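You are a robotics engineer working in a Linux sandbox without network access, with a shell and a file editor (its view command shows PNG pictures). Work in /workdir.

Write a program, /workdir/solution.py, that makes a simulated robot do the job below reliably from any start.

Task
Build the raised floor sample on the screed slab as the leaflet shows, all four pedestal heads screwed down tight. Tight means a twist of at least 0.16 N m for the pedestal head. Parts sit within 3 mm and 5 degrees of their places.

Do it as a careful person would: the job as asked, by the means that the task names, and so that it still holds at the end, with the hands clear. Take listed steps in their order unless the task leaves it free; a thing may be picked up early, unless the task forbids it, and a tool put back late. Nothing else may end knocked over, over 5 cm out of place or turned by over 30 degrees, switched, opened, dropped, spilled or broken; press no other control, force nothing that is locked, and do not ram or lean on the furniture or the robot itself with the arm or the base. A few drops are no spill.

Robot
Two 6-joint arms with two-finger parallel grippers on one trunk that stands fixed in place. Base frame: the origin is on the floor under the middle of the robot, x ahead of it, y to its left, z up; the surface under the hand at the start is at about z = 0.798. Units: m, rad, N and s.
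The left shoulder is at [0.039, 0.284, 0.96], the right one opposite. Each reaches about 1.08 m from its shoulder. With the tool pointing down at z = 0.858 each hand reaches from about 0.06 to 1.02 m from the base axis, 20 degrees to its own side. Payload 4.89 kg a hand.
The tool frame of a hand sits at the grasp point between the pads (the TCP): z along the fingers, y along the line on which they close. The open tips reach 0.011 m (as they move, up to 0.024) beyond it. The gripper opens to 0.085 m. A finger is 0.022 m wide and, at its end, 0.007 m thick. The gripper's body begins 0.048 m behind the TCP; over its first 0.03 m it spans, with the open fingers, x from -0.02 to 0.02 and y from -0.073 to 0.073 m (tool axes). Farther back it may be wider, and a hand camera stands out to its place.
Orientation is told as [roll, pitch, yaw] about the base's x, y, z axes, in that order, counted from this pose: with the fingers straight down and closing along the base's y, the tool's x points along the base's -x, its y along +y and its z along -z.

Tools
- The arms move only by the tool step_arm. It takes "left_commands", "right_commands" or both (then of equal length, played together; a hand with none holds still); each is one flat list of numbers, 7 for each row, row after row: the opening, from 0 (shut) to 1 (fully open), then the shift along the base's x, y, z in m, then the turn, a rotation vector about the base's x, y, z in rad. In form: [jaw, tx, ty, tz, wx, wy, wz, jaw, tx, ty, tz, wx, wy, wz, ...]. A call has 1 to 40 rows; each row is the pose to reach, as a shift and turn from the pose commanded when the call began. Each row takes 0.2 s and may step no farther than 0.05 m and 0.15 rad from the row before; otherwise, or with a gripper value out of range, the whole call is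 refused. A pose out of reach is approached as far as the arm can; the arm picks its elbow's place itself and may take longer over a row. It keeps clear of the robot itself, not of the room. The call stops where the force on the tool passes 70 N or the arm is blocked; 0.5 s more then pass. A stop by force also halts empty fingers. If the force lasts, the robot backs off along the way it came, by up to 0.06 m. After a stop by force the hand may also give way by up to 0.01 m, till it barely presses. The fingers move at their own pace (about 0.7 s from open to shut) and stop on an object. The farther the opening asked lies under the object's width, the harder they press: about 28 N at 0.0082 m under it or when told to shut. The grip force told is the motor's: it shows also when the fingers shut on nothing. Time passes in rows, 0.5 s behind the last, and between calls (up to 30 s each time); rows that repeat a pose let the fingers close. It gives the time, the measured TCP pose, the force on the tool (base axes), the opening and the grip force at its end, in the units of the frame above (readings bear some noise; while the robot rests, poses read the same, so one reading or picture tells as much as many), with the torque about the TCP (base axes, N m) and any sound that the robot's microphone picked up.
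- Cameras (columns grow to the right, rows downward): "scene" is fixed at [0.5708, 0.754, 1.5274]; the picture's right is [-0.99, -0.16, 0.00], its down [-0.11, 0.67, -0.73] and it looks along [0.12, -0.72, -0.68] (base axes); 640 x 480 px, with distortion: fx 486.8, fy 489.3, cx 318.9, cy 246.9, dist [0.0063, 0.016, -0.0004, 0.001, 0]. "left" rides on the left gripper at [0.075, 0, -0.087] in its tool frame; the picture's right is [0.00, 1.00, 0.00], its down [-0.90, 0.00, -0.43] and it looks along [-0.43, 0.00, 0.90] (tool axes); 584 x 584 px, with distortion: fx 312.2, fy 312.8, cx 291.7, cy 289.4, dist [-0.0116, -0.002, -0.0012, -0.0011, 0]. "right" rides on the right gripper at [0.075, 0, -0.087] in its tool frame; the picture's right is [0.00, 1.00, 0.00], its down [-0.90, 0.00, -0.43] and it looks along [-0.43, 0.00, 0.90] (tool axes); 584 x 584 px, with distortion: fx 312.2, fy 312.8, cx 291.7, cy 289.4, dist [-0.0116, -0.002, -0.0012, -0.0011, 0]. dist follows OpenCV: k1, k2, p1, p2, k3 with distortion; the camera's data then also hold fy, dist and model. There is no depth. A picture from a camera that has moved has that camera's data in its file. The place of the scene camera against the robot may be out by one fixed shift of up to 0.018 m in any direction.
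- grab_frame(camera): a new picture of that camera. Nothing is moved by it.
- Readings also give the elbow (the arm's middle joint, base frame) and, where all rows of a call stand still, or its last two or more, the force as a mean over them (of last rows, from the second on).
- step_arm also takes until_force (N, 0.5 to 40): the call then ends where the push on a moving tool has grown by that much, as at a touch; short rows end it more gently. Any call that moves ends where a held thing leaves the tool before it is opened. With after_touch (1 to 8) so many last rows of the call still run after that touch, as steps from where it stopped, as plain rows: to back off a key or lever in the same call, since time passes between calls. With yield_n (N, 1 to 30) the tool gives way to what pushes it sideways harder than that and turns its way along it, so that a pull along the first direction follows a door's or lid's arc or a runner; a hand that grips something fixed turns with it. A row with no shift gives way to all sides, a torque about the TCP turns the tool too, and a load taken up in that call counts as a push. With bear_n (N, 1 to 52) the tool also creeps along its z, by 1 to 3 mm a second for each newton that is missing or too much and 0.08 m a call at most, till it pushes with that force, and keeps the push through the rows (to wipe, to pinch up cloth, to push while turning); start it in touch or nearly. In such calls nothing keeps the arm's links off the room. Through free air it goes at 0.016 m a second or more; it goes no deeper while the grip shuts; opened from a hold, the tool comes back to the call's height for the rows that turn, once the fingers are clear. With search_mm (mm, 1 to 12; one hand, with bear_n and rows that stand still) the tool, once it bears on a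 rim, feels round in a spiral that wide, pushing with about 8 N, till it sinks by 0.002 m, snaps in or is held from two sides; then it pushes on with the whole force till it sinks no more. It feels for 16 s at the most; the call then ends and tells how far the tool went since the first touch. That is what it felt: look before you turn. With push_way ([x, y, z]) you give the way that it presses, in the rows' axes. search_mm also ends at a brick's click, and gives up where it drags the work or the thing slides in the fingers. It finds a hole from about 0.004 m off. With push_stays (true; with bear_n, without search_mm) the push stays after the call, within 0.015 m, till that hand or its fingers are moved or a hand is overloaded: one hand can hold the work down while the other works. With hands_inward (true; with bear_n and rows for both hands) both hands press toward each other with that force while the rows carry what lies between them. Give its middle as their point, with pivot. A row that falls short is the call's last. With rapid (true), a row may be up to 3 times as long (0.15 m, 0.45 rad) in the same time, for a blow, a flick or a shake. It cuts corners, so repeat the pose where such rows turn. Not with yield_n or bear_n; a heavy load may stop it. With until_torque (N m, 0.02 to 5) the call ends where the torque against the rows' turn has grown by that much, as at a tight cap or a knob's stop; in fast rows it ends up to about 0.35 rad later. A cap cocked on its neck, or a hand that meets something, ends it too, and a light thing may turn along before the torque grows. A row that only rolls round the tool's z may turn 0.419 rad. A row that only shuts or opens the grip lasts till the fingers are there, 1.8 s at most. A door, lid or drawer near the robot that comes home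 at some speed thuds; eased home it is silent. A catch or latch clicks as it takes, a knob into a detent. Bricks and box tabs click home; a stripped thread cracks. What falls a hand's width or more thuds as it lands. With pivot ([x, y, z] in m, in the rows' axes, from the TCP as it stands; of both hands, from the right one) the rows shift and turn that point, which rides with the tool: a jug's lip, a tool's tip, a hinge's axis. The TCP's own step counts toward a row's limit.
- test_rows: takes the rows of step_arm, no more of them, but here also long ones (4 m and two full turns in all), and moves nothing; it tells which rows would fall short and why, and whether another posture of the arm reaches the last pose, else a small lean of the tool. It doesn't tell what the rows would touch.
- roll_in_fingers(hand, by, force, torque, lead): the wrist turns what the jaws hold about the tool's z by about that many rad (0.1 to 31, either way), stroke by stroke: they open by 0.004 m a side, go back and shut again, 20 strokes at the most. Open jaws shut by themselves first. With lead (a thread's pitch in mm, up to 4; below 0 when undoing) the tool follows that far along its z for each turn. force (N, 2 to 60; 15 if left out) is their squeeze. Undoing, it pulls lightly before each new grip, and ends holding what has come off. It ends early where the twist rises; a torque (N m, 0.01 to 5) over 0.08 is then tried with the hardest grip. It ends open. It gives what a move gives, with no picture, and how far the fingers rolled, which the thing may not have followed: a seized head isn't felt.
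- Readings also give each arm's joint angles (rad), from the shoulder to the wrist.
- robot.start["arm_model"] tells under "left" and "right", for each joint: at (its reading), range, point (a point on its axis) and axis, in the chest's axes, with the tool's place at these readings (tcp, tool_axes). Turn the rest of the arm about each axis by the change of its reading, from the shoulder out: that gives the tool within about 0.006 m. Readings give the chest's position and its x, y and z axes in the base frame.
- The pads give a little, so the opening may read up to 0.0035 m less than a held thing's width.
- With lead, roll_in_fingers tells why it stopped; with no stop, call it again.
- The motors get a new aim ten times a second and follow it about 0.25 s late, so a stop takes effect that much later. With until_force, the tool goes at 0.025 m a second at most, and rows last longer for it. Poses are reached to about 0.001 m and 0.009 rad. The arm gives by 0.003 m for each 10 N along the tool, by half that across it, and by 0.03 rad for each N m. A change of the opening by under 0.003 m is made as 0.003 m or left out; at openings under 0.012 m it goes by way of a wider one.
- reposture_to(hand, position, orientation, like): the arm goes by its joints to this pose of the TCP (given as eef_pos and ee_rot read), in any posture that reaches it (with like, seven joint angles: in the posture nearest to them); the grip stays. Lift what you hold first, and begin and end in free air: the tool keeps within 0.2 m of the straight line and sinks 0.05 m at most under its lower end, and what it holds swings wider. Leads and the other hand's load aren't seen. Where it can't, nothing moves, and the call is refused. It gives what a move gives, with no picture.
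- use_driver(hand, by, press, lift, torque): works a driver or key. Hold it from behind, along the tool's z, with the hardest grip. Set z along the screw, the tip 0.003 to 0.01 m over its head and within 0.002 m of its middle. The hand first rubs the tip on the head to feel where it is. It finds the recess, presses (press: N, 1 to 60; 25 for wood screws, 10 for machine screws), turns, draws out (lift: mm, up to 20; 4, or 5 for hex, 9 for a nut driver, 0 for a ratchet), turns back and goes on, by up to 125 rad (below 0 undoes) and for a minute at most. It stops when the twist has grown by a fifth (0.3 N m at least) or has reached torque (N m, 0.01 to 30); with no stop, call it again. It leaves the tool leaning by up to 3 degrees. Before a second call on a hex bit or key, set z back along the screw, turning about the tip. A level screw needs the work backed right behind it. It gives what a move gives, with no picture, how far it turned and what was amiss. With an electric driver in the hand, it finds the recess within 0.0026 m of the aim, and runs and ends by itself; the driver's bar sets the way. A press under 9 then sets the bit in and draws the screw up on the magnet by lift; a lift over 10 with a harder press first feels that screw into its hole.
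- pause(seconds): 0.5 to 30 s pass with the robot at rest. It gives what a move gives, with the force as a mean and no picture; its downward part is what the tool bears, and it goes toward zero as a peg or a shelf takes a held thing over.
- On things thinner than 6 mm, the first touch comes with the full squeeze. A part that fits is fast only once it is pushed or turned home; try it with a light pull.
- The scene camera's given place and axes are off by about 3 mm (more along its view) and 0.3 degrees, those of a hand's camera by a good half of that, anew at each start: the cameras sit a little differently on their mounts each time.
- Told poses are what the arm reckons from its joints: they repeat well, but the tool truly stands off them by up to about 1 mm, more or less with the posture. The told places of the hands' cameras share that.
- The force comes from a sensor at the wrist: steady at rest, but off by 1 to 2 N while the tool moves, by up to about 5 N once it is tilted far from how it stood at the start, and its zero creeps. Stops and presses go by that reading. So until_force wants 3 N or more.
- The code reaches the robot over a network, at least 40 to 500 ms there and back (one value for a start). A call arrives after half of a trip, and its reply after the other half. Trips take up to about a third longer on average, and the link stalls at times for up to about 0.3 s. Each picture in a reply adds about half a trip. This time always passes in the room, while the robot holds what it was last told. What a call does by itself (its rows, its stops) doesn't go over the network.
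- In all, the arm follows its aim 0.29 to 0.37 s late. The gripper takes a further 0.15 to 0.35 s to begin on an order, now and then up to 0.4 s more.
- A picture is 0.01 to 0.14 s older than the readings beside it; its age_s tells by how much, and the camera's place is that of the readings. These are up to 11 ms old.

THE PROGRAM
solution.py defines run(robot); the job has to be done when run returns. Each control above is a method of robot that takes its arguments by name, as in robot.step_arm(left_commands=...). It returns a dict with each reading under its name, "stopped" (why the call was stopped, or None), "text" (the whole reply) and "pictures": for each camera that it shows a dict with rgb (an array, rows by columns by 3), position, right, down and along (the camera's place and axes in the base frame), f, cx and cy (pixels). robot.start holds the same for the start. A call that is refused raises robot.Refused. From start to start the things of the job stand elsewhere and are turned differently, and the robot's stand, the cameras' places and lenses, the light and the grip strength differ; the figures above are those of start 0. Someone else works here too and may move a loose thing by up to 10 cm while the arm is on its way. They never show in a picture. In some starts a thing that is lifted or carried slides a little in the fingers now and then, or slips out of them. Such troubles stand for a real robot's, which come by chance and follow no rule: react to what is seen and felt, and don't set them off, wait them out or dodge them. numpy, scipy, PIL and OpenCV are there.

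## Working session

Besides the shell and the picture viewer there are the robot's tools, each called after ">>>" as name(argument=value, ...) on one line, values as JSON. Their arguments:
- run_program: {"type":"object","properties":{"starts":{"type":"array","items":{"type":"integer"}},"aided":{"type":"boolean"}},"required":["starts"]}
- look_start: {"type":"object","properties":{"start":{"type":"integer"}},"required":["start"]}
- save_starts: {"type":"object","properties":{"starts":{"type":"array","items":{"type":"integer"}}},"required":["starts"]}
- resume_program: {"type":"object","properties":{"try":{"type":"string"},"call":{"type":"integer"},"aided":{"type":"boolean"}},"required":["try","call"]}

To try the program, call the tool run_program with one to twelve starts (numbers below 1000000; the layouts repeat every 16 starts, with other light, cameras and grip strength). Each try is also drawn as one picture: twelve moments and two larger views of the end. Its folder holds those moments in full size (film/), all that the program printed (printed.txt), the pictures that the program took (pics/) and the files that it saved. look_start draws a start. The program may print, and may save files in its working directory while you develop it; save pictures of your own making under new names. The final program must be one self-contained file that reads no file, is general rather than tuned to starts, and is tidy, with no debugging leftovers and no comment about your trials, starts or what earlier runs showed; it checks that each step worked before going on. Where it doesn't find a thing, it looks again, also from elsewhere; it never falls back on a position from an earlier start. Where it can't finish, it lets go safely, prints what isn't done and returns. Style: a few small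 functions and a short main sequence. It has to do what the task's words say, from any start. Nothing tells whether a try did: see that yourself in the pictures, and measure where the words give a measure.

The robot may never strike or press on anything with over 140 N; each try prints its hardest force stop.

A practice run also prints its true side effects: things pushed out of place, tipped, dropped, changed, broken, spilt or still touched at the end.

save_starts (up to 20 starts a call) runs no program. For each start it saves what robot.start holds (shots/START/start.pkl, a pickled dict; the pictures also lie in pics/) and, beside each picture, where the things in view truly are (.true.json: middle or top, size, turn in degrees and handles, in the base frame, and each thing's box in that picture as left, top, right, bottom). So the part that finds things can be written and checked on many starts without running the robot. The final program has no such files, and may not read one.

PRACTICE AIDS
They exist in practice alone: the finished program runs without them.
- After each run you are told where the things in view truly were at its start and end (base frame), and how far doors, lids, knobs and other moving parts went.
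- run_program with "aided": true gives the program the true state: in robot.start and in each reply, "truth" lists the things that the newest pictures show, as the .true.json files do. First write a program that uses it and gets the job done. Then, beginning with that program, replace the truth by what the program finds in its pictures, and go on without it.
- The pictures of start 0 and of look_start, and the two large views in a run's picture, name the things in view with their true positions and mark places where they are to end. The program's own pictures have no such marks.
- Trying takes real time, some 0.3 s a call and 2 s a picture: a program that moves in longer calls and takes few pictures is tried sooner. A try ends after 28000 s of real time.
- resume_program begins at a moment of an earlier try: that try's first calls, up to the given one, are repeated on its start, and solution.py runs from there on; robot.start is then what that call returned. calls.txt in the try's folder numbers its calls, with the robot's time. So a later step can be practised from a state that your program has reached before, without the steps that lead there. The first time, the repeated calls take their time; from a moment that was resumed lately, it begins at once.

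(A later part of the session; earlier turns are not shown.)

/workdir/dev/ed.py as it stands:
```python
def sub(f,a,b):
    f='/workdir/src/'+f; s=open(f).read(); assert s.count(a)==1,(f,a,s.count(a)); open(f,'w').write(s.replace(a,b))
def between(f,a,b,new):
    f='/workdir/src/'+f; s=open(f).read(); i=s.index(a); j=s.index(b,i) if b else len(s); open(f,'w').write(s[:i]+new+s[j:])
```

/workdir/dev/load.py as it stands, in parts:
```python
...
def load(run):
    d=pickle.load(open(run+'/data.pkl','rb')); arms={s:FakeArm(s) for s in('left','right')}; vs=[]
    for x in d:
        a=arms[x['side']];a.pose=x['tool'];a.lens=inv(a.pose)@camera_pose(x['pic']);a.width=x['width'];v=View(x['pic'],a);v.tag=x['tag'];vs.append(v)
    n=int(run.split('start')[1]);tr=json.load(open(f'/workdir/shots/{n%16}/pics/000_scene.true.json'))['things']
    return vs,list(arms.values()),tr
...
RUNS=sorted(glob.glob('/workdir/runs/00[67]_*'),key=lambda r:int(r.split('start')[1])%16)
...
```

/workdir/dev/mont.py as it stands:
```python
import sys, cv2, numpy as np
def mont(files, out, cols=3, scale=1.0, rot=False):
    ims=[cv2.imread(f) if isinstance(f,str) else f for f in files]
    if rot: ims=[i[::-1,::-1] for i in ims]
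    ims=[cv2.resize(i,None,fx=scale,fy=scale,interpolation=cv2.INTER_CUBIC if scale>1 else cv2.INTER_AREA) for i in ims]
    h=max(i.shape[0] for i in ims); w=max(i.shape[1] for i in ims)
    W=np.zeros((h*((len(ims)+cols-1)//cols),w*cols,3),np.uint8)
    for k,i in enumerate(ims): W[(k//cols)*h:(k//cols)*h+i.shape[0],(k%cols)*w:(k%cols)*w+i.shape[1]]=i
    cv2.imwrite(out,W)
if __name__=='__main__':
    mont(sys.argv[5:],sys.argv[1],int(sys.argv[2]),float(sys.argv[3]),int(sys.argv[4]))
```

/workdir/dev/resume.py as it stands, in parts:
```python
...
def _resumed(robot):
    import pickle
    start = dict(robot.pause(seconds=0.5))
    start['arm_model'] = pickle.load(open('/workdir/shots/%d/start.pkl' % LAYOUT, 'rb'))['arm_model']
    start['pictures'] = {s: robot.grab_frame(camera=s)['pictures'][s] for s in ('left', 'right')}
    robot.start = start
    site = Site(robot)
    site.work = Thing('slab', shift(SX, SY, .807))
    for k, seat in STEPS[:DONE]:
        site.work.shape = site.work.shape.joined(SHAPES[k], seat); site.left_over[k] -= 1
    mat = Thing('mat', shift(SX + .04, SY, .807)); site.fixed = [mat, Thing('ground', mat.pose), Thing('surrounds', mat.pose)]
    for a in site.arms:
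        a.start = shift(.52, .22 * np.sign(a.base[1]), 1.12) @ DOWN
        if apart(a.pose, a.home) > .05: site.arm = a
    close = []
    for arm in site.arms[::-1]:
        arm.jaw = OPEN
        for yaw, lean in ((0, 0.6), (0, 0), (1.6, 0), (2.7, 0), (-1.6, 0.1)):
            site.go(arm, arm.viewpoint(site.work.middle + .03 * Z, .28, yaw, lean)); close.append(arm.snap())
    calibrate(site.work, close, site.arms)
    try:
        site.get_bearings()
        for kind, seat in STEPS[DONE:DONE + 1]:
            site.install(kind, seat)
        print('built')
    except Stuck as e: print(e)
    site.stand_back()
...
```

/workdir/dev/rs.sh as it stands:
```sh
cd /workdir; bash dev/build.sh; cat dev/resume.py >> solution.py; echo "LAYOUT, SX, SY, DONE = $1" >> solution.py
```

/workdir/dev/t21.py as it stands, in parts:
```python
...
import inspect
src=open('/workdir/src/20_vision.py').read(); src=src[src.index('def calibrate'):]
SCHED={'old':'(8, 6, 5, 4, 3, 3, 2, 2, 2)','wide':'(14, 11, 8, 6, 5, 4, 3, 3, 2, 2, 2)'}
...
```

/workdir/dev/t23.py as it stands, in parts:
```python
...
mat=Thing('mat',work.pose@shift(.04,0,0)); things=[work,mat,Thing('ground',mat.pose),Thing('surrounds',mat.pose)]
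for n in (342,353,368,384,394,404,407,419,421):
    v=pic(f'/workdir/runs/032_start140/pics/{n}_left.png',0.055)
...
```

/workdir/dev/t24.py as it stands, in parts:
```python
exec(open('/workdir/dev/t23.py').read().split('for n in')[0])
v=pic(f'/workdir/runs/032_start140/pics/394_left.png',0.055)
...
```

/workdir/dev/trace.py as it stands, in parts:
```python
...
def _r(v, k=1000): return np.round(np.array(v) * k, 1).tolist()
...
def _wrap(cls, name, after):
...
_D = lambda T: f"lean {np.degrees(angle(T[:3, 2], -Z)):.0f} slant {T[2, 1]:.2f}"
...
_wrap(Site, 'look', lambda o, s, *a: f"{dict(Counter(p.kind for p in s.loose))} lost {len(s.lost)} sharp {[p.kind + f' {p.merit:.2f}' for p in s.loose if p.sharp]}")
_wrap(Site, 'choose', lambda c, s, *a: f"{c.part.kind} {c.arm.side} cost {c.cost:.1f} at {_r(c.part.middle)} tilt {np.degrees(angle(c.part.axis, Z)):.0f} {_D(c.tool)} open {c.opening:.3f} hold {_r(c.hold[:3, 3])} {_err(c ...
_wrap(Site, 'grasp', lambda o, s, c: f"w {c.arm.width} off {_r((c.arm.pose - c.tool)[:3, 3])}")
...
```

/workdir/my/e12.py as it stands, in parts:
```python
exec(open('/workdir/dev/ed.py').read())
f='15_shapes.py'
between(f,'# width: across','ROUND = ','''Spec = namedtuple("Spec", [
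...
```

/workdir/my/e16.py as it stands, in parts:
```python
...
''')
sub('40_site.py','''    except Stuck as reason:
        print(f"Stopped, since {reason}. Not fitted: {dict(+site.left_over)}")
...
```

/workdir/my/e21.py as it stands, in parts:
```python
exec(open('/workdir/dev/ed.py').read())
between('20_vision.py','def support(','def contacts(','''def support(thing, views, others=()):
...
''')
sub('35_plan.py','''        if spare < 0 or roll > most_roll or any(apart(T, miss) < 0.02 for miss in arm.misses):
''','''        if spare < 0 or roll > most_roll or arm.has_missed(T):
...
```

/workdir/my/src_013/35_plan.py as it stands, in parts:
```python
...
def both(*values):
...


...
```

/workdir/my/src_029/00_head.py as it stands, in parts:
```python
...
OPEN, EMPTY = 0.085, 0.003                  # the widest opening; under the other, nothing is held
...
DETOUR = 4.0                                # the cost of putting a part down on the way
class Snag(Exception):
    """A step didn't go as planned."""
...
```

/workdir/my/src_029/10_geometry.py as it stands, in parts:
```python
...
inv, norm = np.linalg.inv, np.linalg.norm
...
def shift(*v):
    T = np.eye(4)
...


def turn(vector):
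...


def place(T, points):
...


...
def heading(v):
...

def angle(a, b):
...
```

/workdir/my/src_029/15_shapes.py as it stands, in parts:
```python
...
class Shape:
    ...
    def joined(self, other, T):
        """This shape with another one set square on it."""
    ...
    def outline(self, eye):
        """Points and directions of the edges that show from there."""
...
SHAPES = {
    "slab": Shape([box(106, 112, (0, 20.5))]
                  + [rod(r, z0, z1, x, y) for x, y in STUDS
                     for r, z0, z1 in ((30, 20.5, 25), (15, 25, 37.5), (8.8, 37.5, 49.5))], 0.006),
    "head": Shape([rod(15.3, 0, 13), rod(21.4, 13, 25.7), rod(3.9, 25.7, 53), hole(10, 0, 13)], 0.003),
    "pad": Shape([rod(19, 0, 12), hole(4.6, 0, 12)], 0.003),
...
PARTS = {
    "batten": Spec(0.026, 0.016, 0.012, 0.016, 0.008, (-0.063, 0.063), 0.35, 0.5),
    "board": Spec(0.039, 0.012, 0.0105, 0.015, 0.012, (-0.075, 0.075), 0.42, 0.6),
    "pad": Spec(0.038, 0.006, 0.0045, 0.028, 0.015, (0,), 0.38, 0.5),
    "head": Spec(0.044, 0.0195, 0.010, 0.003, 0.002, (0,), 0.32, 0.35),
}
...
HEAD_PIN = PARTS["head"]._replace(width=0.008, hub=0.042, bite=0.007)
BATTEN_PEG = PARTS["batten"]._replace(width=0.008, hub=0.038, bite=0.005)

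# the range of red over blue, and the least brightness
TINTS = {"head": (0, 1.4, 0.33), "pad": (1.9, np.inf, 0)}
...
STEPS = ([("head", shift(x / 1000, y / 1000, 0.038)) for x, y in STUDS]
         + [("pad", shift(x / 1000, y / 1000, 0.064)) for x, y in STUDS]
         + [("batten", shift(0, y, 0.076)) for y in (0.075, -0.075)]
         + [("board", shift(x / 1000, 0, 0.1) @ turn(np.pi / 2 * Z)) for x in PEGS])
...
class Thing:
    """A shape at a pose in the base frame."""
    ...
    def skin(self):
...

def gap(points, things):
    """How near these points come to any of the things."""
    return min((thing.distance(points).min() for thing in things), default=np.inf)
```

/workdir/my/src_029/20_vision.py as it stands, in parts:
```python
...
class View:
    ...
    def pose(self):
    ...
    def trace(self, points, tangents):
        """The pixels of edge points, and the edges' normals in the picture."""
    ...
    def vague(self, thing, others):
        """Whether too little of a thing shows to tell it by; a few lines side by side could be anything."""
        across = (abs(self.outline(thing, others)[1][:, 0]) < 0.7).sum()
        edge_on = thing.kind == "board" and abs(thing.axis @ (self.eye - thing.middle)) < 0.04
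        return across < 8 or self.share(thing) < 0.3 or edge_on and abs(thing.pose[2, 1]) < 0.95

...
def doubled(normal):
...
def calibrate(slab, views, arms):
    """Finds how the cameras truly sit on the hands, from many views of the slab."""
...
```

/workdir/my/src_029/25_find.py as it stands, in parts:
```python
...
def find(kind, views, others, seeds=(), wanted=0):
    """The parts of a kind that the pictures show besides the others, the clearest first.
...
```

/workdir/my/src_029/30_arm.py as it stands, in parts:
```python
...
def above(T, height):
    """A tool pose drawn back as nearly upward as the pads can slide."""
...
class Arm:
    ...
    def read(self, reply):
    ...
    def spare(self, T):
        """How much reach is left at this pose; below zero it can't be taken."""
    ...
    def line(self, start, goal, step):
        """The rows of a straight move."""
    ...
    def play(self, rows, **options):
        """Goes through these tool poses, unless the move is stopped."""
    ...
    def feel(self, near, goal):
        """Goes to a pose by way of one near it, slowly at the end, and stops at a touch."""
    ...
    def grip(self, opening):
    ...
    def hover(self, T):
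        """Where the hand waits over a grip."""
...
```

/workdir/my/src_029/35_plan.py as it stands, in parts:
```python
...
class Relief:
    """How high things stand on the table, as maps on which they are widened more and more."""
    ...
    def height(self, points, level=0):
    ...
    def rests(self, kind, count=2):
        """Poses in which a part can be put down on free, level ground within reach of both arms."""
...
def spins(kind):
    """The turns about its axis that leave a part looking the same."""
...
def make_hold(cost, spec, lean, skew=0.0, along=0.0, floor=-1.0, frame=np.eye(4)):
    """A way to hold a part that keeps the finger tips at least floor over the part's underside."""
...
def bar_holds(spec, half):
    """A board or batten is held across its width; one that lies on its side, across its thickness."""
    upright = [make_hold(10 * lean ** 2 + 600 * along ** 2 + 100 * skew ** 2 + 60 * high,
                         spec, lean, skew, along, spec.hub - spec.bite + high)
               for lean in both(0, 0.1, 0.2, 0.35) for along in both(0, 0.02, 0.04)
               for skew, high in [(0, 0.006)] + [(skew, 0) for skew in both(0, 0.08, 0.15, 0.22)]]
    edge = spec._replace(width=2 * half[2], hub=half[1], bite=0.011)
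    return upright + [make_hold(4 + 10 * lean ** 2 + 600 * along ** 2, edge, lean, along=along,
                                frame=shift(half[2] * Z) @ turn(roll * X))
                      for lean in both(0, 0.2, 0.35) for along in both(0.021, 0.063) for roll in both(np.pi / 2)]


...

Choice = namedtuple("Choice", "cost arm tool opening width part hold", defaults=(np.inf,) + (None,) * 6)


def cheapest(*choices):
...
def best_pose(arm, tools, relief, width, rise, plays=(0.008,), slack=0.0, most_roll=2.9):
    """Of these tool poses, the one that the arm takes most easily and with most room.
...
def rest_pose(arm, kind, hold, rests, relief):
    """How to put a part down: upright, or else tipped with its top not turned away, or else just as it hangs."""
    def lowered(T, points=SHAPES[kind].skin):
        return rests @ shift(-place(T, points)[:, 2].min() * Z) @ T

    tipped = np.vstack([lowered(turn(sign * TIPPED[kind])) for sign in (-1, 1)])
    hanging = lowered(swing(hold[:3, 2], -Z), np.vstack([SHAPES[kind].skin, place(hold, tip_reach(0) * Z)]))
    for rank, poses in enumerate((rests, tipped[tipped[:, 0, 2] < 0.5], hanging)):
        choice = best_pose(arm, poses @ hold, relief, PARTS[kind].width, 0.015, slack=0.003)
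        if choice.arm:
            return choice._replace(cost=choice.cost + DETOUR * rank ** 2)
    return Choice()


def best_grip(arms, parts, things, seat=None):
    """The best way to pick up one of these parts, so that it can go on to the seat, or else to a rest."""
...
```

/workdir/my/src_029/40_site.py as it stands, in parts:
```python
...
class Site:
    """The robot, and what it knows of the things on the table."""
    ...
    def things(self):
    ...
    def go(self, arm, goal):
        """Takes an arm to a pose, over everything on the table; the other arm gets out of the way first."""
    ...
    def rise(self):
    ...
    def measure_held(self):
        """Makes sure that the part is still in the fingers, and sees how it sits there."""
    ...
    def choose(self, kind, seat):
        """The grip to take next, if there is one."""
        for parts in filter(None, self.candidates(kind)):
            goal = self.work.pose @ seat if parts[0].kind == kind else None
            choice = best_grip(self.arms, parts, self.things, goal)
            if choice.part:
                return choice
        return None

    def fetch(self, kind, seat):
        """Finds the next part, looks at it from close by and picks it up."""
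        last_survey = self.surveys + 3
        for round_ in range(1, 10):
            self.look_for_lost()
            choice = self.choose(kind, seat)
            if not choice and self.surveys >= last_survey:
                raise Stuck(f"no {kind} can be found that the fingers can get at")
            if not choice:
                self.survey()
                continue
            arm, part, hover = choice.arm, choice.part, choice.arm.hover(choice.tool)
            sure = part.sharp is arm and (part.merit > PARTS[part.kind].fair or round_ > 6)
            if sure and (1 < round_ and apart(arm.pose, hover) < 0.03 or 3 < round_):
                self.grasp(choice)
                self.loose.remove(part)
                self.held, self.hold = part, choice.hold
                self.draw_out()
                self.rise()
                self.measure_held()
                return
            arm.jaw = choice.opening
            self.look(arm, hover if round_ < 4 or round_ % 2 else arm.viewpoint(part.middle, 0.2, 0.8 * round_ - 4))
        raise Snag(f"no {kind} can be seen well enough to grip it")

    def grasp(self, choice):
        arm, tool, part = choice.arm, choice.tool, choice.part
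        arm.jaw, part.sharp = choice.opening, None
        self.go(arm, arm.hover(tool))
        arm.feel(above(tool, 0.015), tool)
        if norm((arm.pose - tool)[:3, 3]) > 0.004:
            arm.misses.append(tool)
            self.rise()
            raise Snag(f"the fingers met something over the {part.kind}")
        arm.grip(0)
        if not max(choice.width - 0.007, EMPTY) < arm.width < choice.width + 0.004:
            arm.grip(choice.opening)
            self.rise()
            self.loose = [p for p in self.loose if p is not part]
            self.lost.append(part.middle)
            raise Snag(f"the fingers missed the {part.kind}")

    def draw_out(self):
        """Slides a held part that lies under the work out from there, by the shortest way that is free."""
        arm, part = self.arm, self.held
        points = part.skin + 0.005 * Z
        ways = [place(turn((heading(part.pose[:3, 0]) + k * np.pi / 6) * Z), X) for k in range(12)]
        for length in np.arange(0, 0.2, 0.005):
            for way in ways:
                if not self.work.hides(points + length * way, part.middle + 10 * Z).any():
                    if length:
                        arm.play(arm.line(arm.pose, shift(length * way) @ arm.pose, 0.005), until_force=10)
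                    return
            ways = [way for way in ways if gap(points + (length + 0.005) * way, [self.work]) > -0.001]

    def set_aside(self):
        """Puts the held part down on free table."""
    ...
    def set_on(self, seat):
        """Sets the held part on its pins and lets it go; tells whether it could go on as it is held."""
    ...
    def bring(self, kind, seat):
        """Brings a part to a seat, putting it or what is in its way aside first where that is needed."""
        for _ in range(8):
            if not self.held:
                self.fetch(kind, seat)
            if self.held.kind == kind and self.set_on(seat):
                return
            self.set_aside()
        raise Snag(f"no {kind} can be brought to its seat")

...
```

```bash
cd /workdir; python - <<'E'
exec(open('/workdir/dev/ed.py').read())
sub('20_vision.py','''        across = (abs(self.outline(thing, others)[1][:, 0]) < 0.7).sum()
''','''        points, tangents = self.outline(thing, others)
        normals = self.trace(place(thing.pose, points), tangents @ thing.pose[:3, :3].T)[1]
        across = (len(normals) - norm(doubled(normals).sum(0))) / 2
''')
sub('20_vision.py','return across < 8 or','return across < 7 or')
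sub('35_plan.py','both(0, 0.08, 0.15, 0.22)','both(0, 0.08, 0.15)')
sub('35_plan.py','''Choice = namedtuple("Choice", "cost arm tool opening width part hold", defaults=(np.inf,) + (None,) * 6)
''','''Choice = namedtuple("Choice", "cost arm tool opening width part hold slide", defaults=(np.inf,) + (None,) * 7)
''')
sub('15_shapes.py','''BATTEN_PEG = PARTS["batten"]._replace(width=0.008, hub=0.038, bite=0.005)
''','''BATTEN_PEG = PARTS["batten"]._replace(width=0.008, hub=0.038, bite=0.005)
TOUCH = PARTS["pad"]._replace(width=0, hub=0, bite=0)       # with shut fingers
''')
s=open('/workdir/src/35_plan.py').read().rstrip('\n')+'''


def best_drag(arms, parts, things):
    """The best way to slide one of these parts, with the finger tips on its top, to where it can be picked up."""
    best, relief = Choice(), Relief(things)
    touches = np.vstack([spins("pad") @ make_hold(0, TOUCH, lean, floor=0.002).pose for lean in both(0, 0.25, 0.5)])
    for part in parts:
        others = [t for t in things if t is not part]
        spot = part.middle + 0.021 * (part.kind == "batten") * part.pose[:3, 0]         # between two pegs
        tools = shift(*spot[:2], relief.height(spot[None])[0]) @ touches
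        touch = cheapest(*(best_pose(arm, tools, relief, 0, 0.015, (0,)) for arm in arms))
        for length, way in product((0.025, 0.05), bearings(part, 8) if touch.arm else ()):
            path = (part.skin + step * way + 0.004 * Z for step in np.arange(0.003, length + 0.006, 0.003))
            if all(gap(points, others) > -0.001 for points in path):
                moved = part.moved(shift(length * way))
                cost = touch.cost + 20 * length + best_grip(arms, [moved], others + [moved]).cost
                best = cheapest(best, touch._replace(cost=cost, part=part, slide=length * way))
    return best


'''
open('/workdir/src/35_plan.py','w').write(s)
sub('15_shapes.py','''def gap(points, things):''','''def bearings(thing, count):
    """Level directions all round, the first along the thing."""
    return [place(turn((heading(thing.pose[:3, 0]) + 2 * np.pi * k / count) * Z), X) for k in range(count)]


def gap(points, things):''')
sub('40_site.py','''        points = part.skin + 0.005 * Z
        ways = [place(turn((heading(part.pose[:3, 0]) + k * np.pi / 6) * Z), X) for k in range(12)]
''','''        points, ways = part.skin + 0.005 * Z, bearings(part, 12)
''')
sub('40_site.py','''        """The grip to take next, if there is one."""''','''        """The grip to take next or, failing that, the drag that makes room for one."""''')
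sub('40_site.py','''                return choice
        return None
''','''                return choice
        return best_drag(self.arms, [p for p in self.loose if p.kind == kind], self.things)
''')
sub('40_site.py','''        """Finds the next part, looks at it from close by and picks it up."""''','''        """Finds the next part, looks at it from close by and picks it up, or drags it free."""''')
sub('40_site.py','''            if not choice and self.surveys >= last_survey:''','''            if not choice.part and self.surveys >= last_survey:''')
sub('40_site.py','''            if not choice:
''','''            if not choice.part:
''')
sub('40_site.py','''                self.grasp(choice)
                self.loose.remove(part)
                self.held, self.hold = part, choice.hold
                self.draw_out()
                self.rise()
                self.measure_held()
                return
''','''                return self.pick_up(choice) if choice.slide is None else self.drag(choice)
''')
between('40_site.py','    def grasp(self, choice):','    def draw_out(self):','''    def leave(self, part):
        """Draws back from a part, which has to be looked for anew."""
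        self.loose = [p for p in self.loose if p is not part]
        self.lost.append(part.middle)
        self.rise()

    def drag(self, choice):
        arm, tool = choice.arm, choice.tool
        arm.jaw = choice.opening
        self.go(arm, arm.hover(tool))
        arm.feel(shift(0.008 * Z) @ tool, shift(-0.012 * Z) @ tool)
        if abs((arm.pose - tool)[2, 3] + 0.004) < 0.005:
            rows = [arm.pose] * 4 + arm.line(arm.pose, shift(choice.slide) @ arm.pose, 0.003)
            arm.play(rows, bear_n=8, push_way=[0, 0, -1])
        arm.misses.append(tool)
        self.leave(choice.part)

    def grasp(self, choice):
        arm, tool, part = choice.arm, choice.tool, choice.part
        arm.jaw = choice.opening
        self.go(arm, arm.hover(tool))
        arm.feel(above(tool, 0.015), tool)
        if norm((arm.pose - tool)[:3, 3]) > 0.004:
            arm.misses.append(tool)
            self.leave(part)
            raise Snag(f"the fingers met something over the {part.kind}")
        arm.grip(0)
        if not max(choice.width - 0.007, EMPTY) < arm.width < choice.width + 0.004:
            arm.grip(choice.opening)
            self.leave(part)
            raise Snag(f"the fingers missed the {part.kind}")

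    def pick_up(self, choice):
        choice.part.sharp = None
        self.grasp(choice)
        self.loose.remove(choice.part)
        self.held, self.hold = choice.part, choice.hold
        self.draw_out()
        self.rise()
        self.measure_held()

''')
sub('40_site.py','''        for _ in range(8):
            if not self.held:
                self.fetch(kind, seat)
            if self.held.kind == kind and self.set_on(seat):
                return
            self.set_aside()
''','''        for _ in range(16):
            if not self.held:
                self.fetch(kind, seat)
            elif self.held.kind == kind and self.set_on(seat):
                return
            else:
                self.set_aside()
''')
s=open('/workdir/dev/trace.py').read()
i=s.index("_wrap(Site, 'choose'"); j=s.index('\n',i); print(s[i:j])
s=s[:i]+'''_wrap(Site, 'choose', lambda c, s, *a: f"{c.part.kind} {c.arm.side} cost {c.cost:.1f} at {_r(c.part.middle)} tilt {np.degrees(angle(c.part.axis, Z)):.0f} {_D(c.tool)} open {c.opening:.3f} " + (f"hold {_r(c.hold[:3, 3])}" if c.slide is None else f"DRAG {_r(c.slide)}") if c.part else 'NOTHING')
_wrap(Site, 'drag', lambda o, s, c: 'done')'''+s[j:]
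open('/workdir/dev/trace.py','w').write(s)
s=open('/workdir/dev/t23.py').read().replace("(342,353,368,384,394,404,407,419,421)","(394,404,419,421)")
s+='''    t0=time.time(); c=best_drag(arms,B,things+B); print('   drag',c.cost,c.part and (c.part.middle,c.slide,c.tool[:3,2:].T.round(3)),time.time()-t0)\n'''
open('/workdir/dev/t23.py','w').write(s)
E
python dev/t23.py; sed -n 338,364p runs/032_start140/calls.txt | tr '\n' ';'
```

```text
_wrap(Site, 'choose', lambda c, s, *a: f"{c.part.kind} {c.arm.side} cost {c.cost:.1f} at {_r(c.part.middle)} tilt {np.degrees(angle(c.part.axis, Z)):.0f} {_D(c.tool)} open {c.opening:.3f} hold {_r(c.hold[:3, 3])} {_err(c.part) if c.part.sharp else ''}" if c else 'NONE')
394 [([0.7459, 0.3501, 0.8091], np.float64(-89.4), np.float64(0.95)), ([0.6976, 0.3282, 0.8091], np.float64(-89.5), np.float64(0.87))] gap 0.0093
   inf None
   drag inf None 0.21009063720703125
404 [([0.6981, 0.3281, 0.8093], np.float64(-89.8), np.float64(0.89))] gap False
   1.6851386428664759 (np.float64(0.055), array([0.    , 0.    , 0.0303]), 'skew', np.float64(0.0))
   drag inf None 0.10514330863952637
419 [([0.7183, 0.3313, 0.8098], np.float64(-89.2), np.float64(0.91)), ([0.7601, 0.3534, 0.8101], np.float64(-89.3), np.float64(0.86))] gap 0.0029
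   inf None
   drag inf None 0.1982564926147461
421 [([0.7596, 0.3506, 0.8101], np.float64(-89.2), np.float64(0.93)), ([0.7178, 0.3283, 0.8094], np.float64(-89.3), np.float64(0.92))] gap 0.003
   inf None
   drag inf None 0.1920335292816162
338 1151.8 s step_arm;339 1152.2 s grab_frame;340 1156.0 s step_arm;341 1156.4 s grab_frame;342 1158.5 s step_arm;343 1162.7 s step_arm;344 1164.4 s step_arm;345 1164.8 s grab_frame;346 1169.5 s step_arm;347 1169.9 s grab_frame;348 1174.0 s step_arm;349 1174.4 s grab_frame;350 1180.6 s step_arm;351 1181.0 s grab_frame;352 1183.0 s step_arm;353 1187.4 s step_arm;354 1189.1 s step_arm;355 1189.5 s grab_frame;356 1193.1 s step_arm;357 1193.5 s grab_frame;358 1197.7 s step_arm;359 1198.1 s grab_frame;360 1204.4 s step_arm;361 1204.8 s grab_frame;362 1210.0 s step_arm;363 1210.4 s grab_frame;364 1215.4 s step_arm;
```

```bash
cd /workdir; python - <<'E'
exec(open('/workdir/dev/ed.py').read())
sub('35_plan.py','step * way + 0.004 * Z','step * way + 0.006 * Z')
E
python dev/t23.py | grep drag; sed -i 's/STEPS\[DONE:DONE + 1\]/STEPS[DONE:DONE + 2]/' dev/resume.py; bash dev/rs.sh "12, .652, .101, 13"
```

```text
   drag inf None 0.21402835845947266
   drag 6.169693677182632 (array([0.6980513 , 0.32809505, 0.80928636]), array([-9.88773984e-05,  2.49998045e-02,  0.00000000e+00]), array([[ 0.   ,  0.   , -1.   ],
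   drag 6.174250847386925 (array([0.76006551, 0.35340235, 0.81005217]), array([0.02499794, 0.00032117, 0.        ]), array([[ 0.   ,  0.   , -1.   ],
   drag 6.1722171482559105 (array([0.71779244, 0.32832841, 0.80938592]), array([-0.02499813, -0.000306  ,  0.        ]), array([[ 0.   ,  0.   , -1.   ],
1656 solution.py
```

>>> resume_program(try="032_start140", call=373)

```text
start 140: the program ran to its end; ended at 1474 s after 93 calls; force stops 0; side effects: none; picture: runs/033_start140/film.png
truly, at the start (base frame, m): rubber pad middle [0.517, -0.243, 0.813], turned 0.0 degrees; rubber pad middle [0.835, -0.065, 0.813], turned 165.0 degrees; rubber pad middle [0.871, -0.289, 0.81], turned -114.0 degrees; rubber pad middle [0.774, -0.199, 0.813], turned 145.0 degrees; pegged batten middle [0.652, -0.056, 0.826], turned -90.0 degrees; pegged batten middle [0.652, -0.112, 0.826], turned -90.0 degrees; drilled floorboard middle [0.503, 0.396, 0.814], turned -112.0 degrees; drilled floorboard middle [0.606, 0.352, 0.814], turned -90.0 degrees; drilled floorboard middle [0.675, 0.352, 0.814], turned -90.0 degrees; drilled floorboard middle [0.744, 0.352, 0.814], turned -90.0 degrees; drilled floorboard middle [0.813, 0.352, 0.814], turned -91.0 degrees; pedestal head middle [0.515, -0.18, 0.829], turned 77.0 degrees; pedestal head middle [0.815, 0.064, 0.829], turned 96.0 degrees; pedestal head middle [0.702, -0.176, 0.834], turned -90.0 degrees; pedestal head middle [0.844, -0.141, 0.829], turned -70.0 degrees; screed slab middle [0.652, 0.1, 0.832], turned -90.0 degrees
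truly, at the end (base frame, m): rubber pad middle [0.716, 0.176, 0.877], turned 0.0 degrees; rubber pad middle [0.589, 0.176, 0.877], turned 162.0 degrees; rubber pad middle [0.588, 0.027, 0.877], turned -95.0 degrees; rubber pad middle [0.714, 0.026, 0.877], turned 143.0 degrees; pegged batten middle [0.653, 0.176, 0.903], turned -90.0 degrees; pegged batten middle [0.652, 0.026, 0.903], turned -90.0 degrees; drilled floorboard middle [0.736, 0.101, 0.915], turned -90.0 degrees; drilled floorboard middle [0.652, 0.101, 0.915], turned -90.0 degrees; drilled floorboard middle [0.569, 0.101, 0.915], turned -90.0 degrees; drilled floorboard middle [0.611, 0.101, 0.915], turned -90.0 degrees; drilled floorboard middle [0.694, 0.101, 0.915], turned -90.0 degrees; pedestal head middle [0.589, 0.176, 0.872], turned 125.0 degrees; pedestal head middle [0.588, 0.026, 0.872], turned 148.0 degrees; pedestal head middle [0.714, 0.025, 0.872], turned -82.0 degrees; pedestal head middle [0.715, 0.175, 0.872], turned -53.0 degrees; screed slab middle [0.652, 0.101, 0.832], turned -90.0 degrees
built
```

```bash
cd /workdir; grep -v "  snap\|measure_work\|find_seated\|misfit\|find_held" runs/033_start140/log.txt | cut -c1-190 | head -30
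```

```text
[1 t1238]    pause right {'seconds': 0.5} [419.3, -519.8, 1099.5] F [-0.2, 0.1, 0.3] w 0.0464 None []
[52 t1346] survey slab [652.8, 100.4, 807.6] {'board': 2} (3.6s)
[52 t1346] choose board left cost 6.1 at [715.9, 330.8, 814.6] tilt 0 lean 0 slant 0.00 open 0.000 DRAG [-25.0, -0.4, 0.0] (15.4s)
[55 t1372] look {'board': 2} lost 0 sharp ['board 0.93', 'board 0.82'] (0.5s)
[55 t1372] choose board left cost 5.8 at [716.2, 330.6, 814.5] tilt 0 lean 0 slant 0.00 open 0.000 DRAG [-25.0, -0.4, 0.0] (14.8s)
[57 t1394]    step_arm left {'until_force': 5} [716.1, 330.3, 846.1] F [-0.8, -0.4, -0.6] w 0.0 stopped in row 11 (left hand): the force on the tool changed by as much as was asked; the  []
[58 t1398]    step_arm left {'bear_n': 8, 'push_way': [0, 0, -1]} [692.8, 330.1, 846.0] F [3.1, 0.1, 8.7] w 0.0 None []
[59 t1400] drag done (0.0s)
[61 t1402] look {'board': 2} lost 0 sharp [] (0.4s)
[61 t1402] choose board left cost 1.7 at [757.9, 352.4, 814.5] tilt 0 lean 0 slant -0.00 open 0.055 hold [0.0, 0.0, 30.3] (0.6s)
[63 t1407] look {'board': 2} lost 0 sharp ['board 0.94'] (0.3s)
[63 t1407] choose board left cost 0.5 at [758.0, 352.3, 814.5] tilt 0 lean 0 slant 0.00 open 0.055 hold [0.0, 0.0, 30.3] (0.2s)
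[65 t1414]    step_arm left {'until_force': 5} [757.8, 352.0, 837.3] F [-0.8, -0.4, -0.6] w 0.0551 None []
[66 t1416] grasp w 0.0391 off [-0.2, -0.3, 0.1] (0.0s)
[71 t1428]    step_arm left {'until_force': 5} [610.4, 100.7, 944.6] F [-1.6, -0.2, 0.4] w 0.0391 stopped in row 10 (left hand): the force on the tool changed by as much as was asked; the  [
[72 t1430]    step_arm left {'bear_n': 6, 'push_way': [0, 0, -1]} [610.3, 100.7, 944.4] F [-2.2, 0.2, 4.0] w 0.0391 None []
[75 t1435] set_on done (0.5s)
[76 t1435] inspect height 0.1 (0.2s)
[76 t1435] install ======== board {'head': 0, 'pad': 0, 'batten': 0, 'board': 1} empty next seat board -0.00 (33.0s)
[76 t1435] choose board left cost 1.1 at [691.3, 330.2, 814.5] tilt 0 lean 0 slant -0.00 open 0.055 hold [0.0, 0.0, 30.3] (0.2s)
[78 t1438] look {'board': 1} lost 0 sharp ['board 0.93'] (0.3s)
[78 t1438] choose board left cost 0.5 at [691.2, 330.1, 814.5] tilt 0 lean 0 slant -0.00 open 0.055 hold [0.0, 0.0, 30.3] (0.1s)
[80 t1445]    step_arm left {'until_force': 5} [691.3, 330.6, 838.2] F [-1.0, -0.2, -1.0] w 0.0551 None []
[81 t1448] grasp w 0.0389 off [-0.0, 0.4, 1.1] (0.0s)
[86 t1459]    step_arm left {'until_force': 5} [568.8, 101.1, 944.6] F [-0.9, -0.7, -0.3] w 0.0389 stopped in row 11 (left hand): the force on the tool changed by as much as was asked; the  
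[87 t1461]    step_arm left {'bear_n': 6, 'push_way': [0, 0, -1]} [568.7, 101.1, 944.4] F [-3.2, -0.1, 5.7] w 0.0389 None []
[90 t1466] set_on done (0.5s)
[91 t1466] inspect height 0.3 (0.2s)
[91 t1466] install ======== board {'head': 0, 'pad': 0, 'batten': 0, 'board': 0}  (1.4s)
[93 t1473] END cpu 43
```

```bash
cd /workdir; cat dev/moves.py | cut -c1-220 | head -50
```

```text
# parts that turn up on the table where none was before, other than where the program put one
import pickle,glob,sys,re,json,numpy as np
for run in sorted(glob.glob(f'/workdir/runs/{sys.argv[1]}*')):
    try: f=open(run+'/truths.pkl','rb')
    except OSError: continue
    D=[]
    while True:
        try: D.append(pickle.load(f))
        except Exception: break
    L=open(run+'/log.txt').read().split('\n')
    num=lambda l:int(l[1:].split()[0]) if l.startswith('[') and l[1].isdigit() else -1
    grasps=[num(l) for l in L if '] grasp' in l]; aside=[num(l) for l in L if 'set_aside done' in l]
    k=int(run.split('start')[1])%16
    known=[(t['name'],np.array(t['centre'])) for t in json.load(open(f'/workdir/shots/{k}/pics/000_scene.true.json'))['things']]
    out=[]
    for n,A in D:
        for a in A or []:
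            p=np.array(a['centre'])
            if p[2]>.84 or not re.search('head|pad|batten|floorboard|slab',a['name']): continue
            c=[q for nm,q in known if nm==a['name']]
            if not c: known.append((a['name'],p)); continue
            q=min(c,key=lambda q:np.linalg.norm(q-p))
            if np.linalg.norm(q-p)>.0025:
                known.append((a['name'],p))
                if not (any(0<=n-s<12 for s in aside) and a['tilt']<3 and p[0]<.72): out.append(f"{n}:{a['name'][-5:]}{np.round(p*1000).astype(int)}d{np.round((p-q)*1000).astype(int)}t{a['tilt']}")
    if any(d[1] for d in D): print(run[-11:],'g',grasps[:1],' '.join(out[:5]))
```

```bash
cd /workdir; cat > dev/t25.py <<'E'
exec(open('/workdir/dev/load.py').read())
cv2.setNumThreads(1)
from multiprocessing import Pool
def job(k):
    vs,arms,tr=load(RUNS[k]);sv=[v for v in vs if v.tag=='survey']
    c=[t for t in tr if 'slab' in t['name']][0]['centre']
    slab=Thing('slab',shift(c[0],c[1],.807));calibrate(slab,vs,arms);mat=Thing('mat',slab.pose@shift(.04,0,0));things=[slab,Thing('surrounds',mat.pose),Thing('ground',mat.pose)]
    for kind,n in(('batten',2),('board',5),('pad',4),('head',4)): things+=find(kind,sv,things,wanted=n)[:n]
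    return slab.pose,[(t.kind,t.pose) for t in things[3:]]
if __name__=='__main__':
    with Pool(2) as p: pickle.dump(p.map(job,range(16),1),open('/workdir/my/layouts.pkl','wb'))
E
OMP_NUM_THREADS=1 python dev/t25.py
cat > dev/t26.py <<'E'
exec(open('/workdir/dev/load.py').read())
cv2.setNumThreads(1)
from multiprocessing import Pool
LAY=pickle.load(open('/workdir/my/layouts.pkl','rb'))
class R: start=pickle.load(open('/workdir/shots/12/start.pkl','rb'))
def scene(seed):
    g=np.random.default_rng(seed); k=g.integers(16); s=g.integers(15); P,parts=LAY[k]
    site=Site(R); site.work=Thing('slab',P); mat=Thing('mat',P@shift(.04,0,0)); site.fixed=[mat,Thing('ground',mat.pose),Thing('surrounds',mat.pose)]
    site.loose=[Thing(*p) for p in parts]
    for kind,seat in STEPS[:s]:
        site.work.shape=site.work.shape.joined(SHAPES[kind],seat); c=[p for p in site.loose if p.kind==kind]; site.loose.remove(c[g.integers(len(c))])
    c=[p for p in site.loose if p.kind==STEPS[s][0]]; part=c[g.integers(len(c))]; site.loose.remove(part)
    for _ in range(200):
        a=g.uniform(0,7); m=part.moved(shift(part.middle+g.uniform(.02,.1)*np.array([np.cos(a),np.sin(a),0]))@turn(g.normal(0,.15)*g.integers(2)*Z)@shift(-part.middle))
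        if m.kind!='head': m.pose=shift(m.pose[:3,3])@turn(heading(m.pose[:3,0])*Z)
        on=(abs(place(inv(mat.pose),m.skin))<mat.shape.halves)[:,:2].all(1)
        if on.any() and on.mean()<.75: continue
        m=m.moved(shift((.798+.009*on.any()-m.skin[:,2].min())*Z))
        if gap(m.skin,site.loose+[site.work,site.fixed[2]])>.002: site.loose.append(m); return site,s,m,k
def job(seed):
    sc=scene(seed)
    if not sc: return None
    site,s,m,k=sc; kind=m.kind
    if best_grip(site.arms,[m],site.things).part: return seed,kind,'direct'
    log=[]
    for _ in range(12):
        if not any(p.kind==kind for p in site.loose): return seed,kind,'via drag' if 'drag' in log else 'via aside' if 'aside' in log else 'via order'
        c=site.choose(kind,STEPS[s][1])
        if not c.part: return seed,kind,'DEAD',int(k),np.round(m.middle,3).tolist(),np.round(m.middle-site.work.pose[:3,3],3).tolist(),round(gap(m.skin,[p for p in site.loose if p is not m]+[site.work]),3),round(gap(m.skin,site.fixed[2:]),3),log
        site.loose.remove(c.part)
        if c.slide is not None: log.append('drag'); site.loose.append(c.part.moved(shift(c.slide)))
        elif c.part.kind!=kind: log.append('aside'); site.loose.append(Thing(c.part.kind,Relief(site.things).rests(c.part.kind)[0]))
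        else: log.append('take')
    return seed,kind,'LOOP',log
if __name__=='__main__':
    with Pool(2) as p: O=[o for o in p.map(job,range(int(sys.argv[1]),int(sys.argv[2])),4) if o]
    print(sorted(Counter(o[1:3] for o in O).items()))
    for o in O:
        if o[2] in('DEAD','LOOP'): print(o)
E
```

```text
(no output)
```

```bash
cd /workdir; time OMP_NUM_THREADS=1 timeout 570 python dev/t26.py 0 600
```

```text
[(('batten', 'direct'), 97), (('board', 'DEAD'), 1), (('board', 'direct'), 204), (('board', 'via drag'), 15), (('head', 'direct'), 141), (('head', 'via aside'), 2), (('head', 'via drag'), 2), (('pad', 'direct'), 137), (('pad', 'via aside'), 1)]
(137, 'board', 'DEAD', 7, [0.964, 0.086, 0.814], [0.162, 0.137, 0.007], np.float64(0.007), np.float64(0.049), ['take', 'take'])
real	6m47.795s
user	13m11.483s
sys	0m3.614s
```

```bash
cd /workdir; python - <<'E'
exec(open('/workdir/dev/ed.py').read())
between('35_plan.py','def best_drag(',None,'''def best_drag(arms, parts, things):
    """The best way to slide one of these parts, with the finger tips on its top, so that one can be picked up."""
    best, relief = Choice(), Relief(things)
    touches = np.vstack([spins("pad") @ make_hold(0, TOUCH, lean, floor=0.002).pose for lean in both(0, 0.25, 0.5)])
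    for length, part in product((0.015, 0.03, 0.05), parts):
        if best.cost < 2 * DETOUR:
            break
        others = [t for t in things if t is not part]
        spot = part.middle + 0.021 * (part.kind == "batten") * part.pose[:3, 0]         # between two pegs
        tools = shift(*spot[:2], relief.height(spot[None])[0]) @ touches
        touch = cheapest(*(best_pose(arm, tools, relief, 0, 0.015, (0,)) for arm in arms))
        for way in bearings(part, 8) if touch.arm else ():
            path = (part.skin + step * way + 0.006 * Z for step in np.arange(0.003, length + 0.004, 0.003))
            if all(gap(points, others) > -0.001 for points in path):
                moved = [p.moved(shift(length * way)) if p is part else p for p in parts]
                grip = best_grip(arms, moved, [t for t in others if t not in parts] + moved)
                best = cheapest(best, touch._replace(cost=touch.cost + grip.cost, part=part, slide=length * way))
    return best


''')
E
python - <<'E'
exec(open('/workdir/dev/t26.py').read().split("if __name__")[0])
t0=time.time(); print(job(137),time.time()-t0)
site,s,m,k=scene(137); print(s,[(np.round(p.middle,3).tolist(),round(np.degrees(heading(p.pose[:3,0])))) for p in site.loose])
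E
OMP_NUM_THREADS=1 nohup python dev/t26.py 600 3000 > my/mc1.txt 2>&1 &
```

```text
(137, 'board', 'DEAD', 7, [0.964, 0.086, 0.814], [0.162, 0.137, 0.007], np.float64(0.007), np.float64(0.049), ['take', 'take']) 4.607736587524414
12 [([0.825, 0.201, 0.814], -90), ([0.649, 0.238, 0.813], -75), ([0.964, 0.086, 0.814], -107)]
```

```bash
cd /workdir; cat > dev/t27.py <<'E'
exec(open('/workdir/dev/t26.py').read().split("if __name__")[0])
site,s,part,k=scene(int(sys.argv[1])); site.loose=[p for p in site.loose if p.kind!=part.kind or p is part]; things=site.things; arms=site.arms
relief=Relief(things); others=[t for t in things if t is not part]
touches = np.vstack([spins("pad") @ make_hold(0, TOUCH, lean, floor=0.002).pose for lean in both(0, 0.25, 0.5)])
for along in (0,-.03,.03,-.06,.06):
    spot=part.middle+along*part.pose[:3,0]; tools = shift(*spot[:2], relief.height(spot[None])[0]) @ touches
    print(along,spot.round(3),[round(best_pose(arm, tools, relief, 0, 0.015, (0,)).cost,2) for arm in arms],[round(max(a.spare(T) for T in tools),3) for a in arms])
for length in (.03,.05,.08):
  for way in bearings(part,8):
    path = (part.skin + step * way + 0.006 * Z for step in np.arange(0.003, length + 0.004, 0.003))
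    if all(gap(points, others) > -0.001 for points in path):
        m=part.moved(shift(length*way)); print(length,way.round(1),round(best_grip(arms,[m],others+[m]).cost,1),end=';')
E
python dev/t27.py 137
```

```text
0 [0.964 0.086 0.814] [np.float64(0.46), inf] [np.float64(0.074), np.float64(0.002)]
-0.03 [0.973 0.114 0.814] [np.float64(0.27), inf] [np.float64(0.075), np.float64(-0.02)]
0.03 [0.956 0.057 0.814] [inf, inf] [np.float64(0.071), np.float64(0.023)]
-0.06 [0.981 0.143 0.814] [np.float64(0.22), inf] [np.float64(0.076), np.float64(-0.043)]
0.06 [0.947 0.028 0.814] [inf, inf] [np.float64(0.068), np.float64(0.044)]
0.03 [ 0.5 -0.9  0. ] inf;0.03 [ 1.  -0.3  0. ] inf;0.03 [0.9 0.5 0. ] inf;0.03 [0.3 1.  0. ] inf;0.05 [ 0.5 -0.9  0. ] inf;0.05 [ 1.  -0.3  0. ] inf;0.05 [0.9 0.5 0. ] inf;0.05 [0.3 1.  0. ] inf;0.08 [ 0.5 -0.9  0. ] inf;0.08 [0.3 1.  0. ] inf;
```

```bash
cd /workdir && cat my/mc1.txt | tail -30; ps aux | grep t26 | head; wc -l src/*.py
```

```text
agent    19483  0.0  0.0   4320  2664 ?        S    13:27   0:00 grep t26
   43 src/00_head.py
   50 src/10_geometry.py
  224 src/15_shapes.py
  248 src/20_vision.py
  231 src/25_find.py
  162 src/30_arm.py
  204 src/35_plan.py
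  418 src/40_site.py
 1580 total
```

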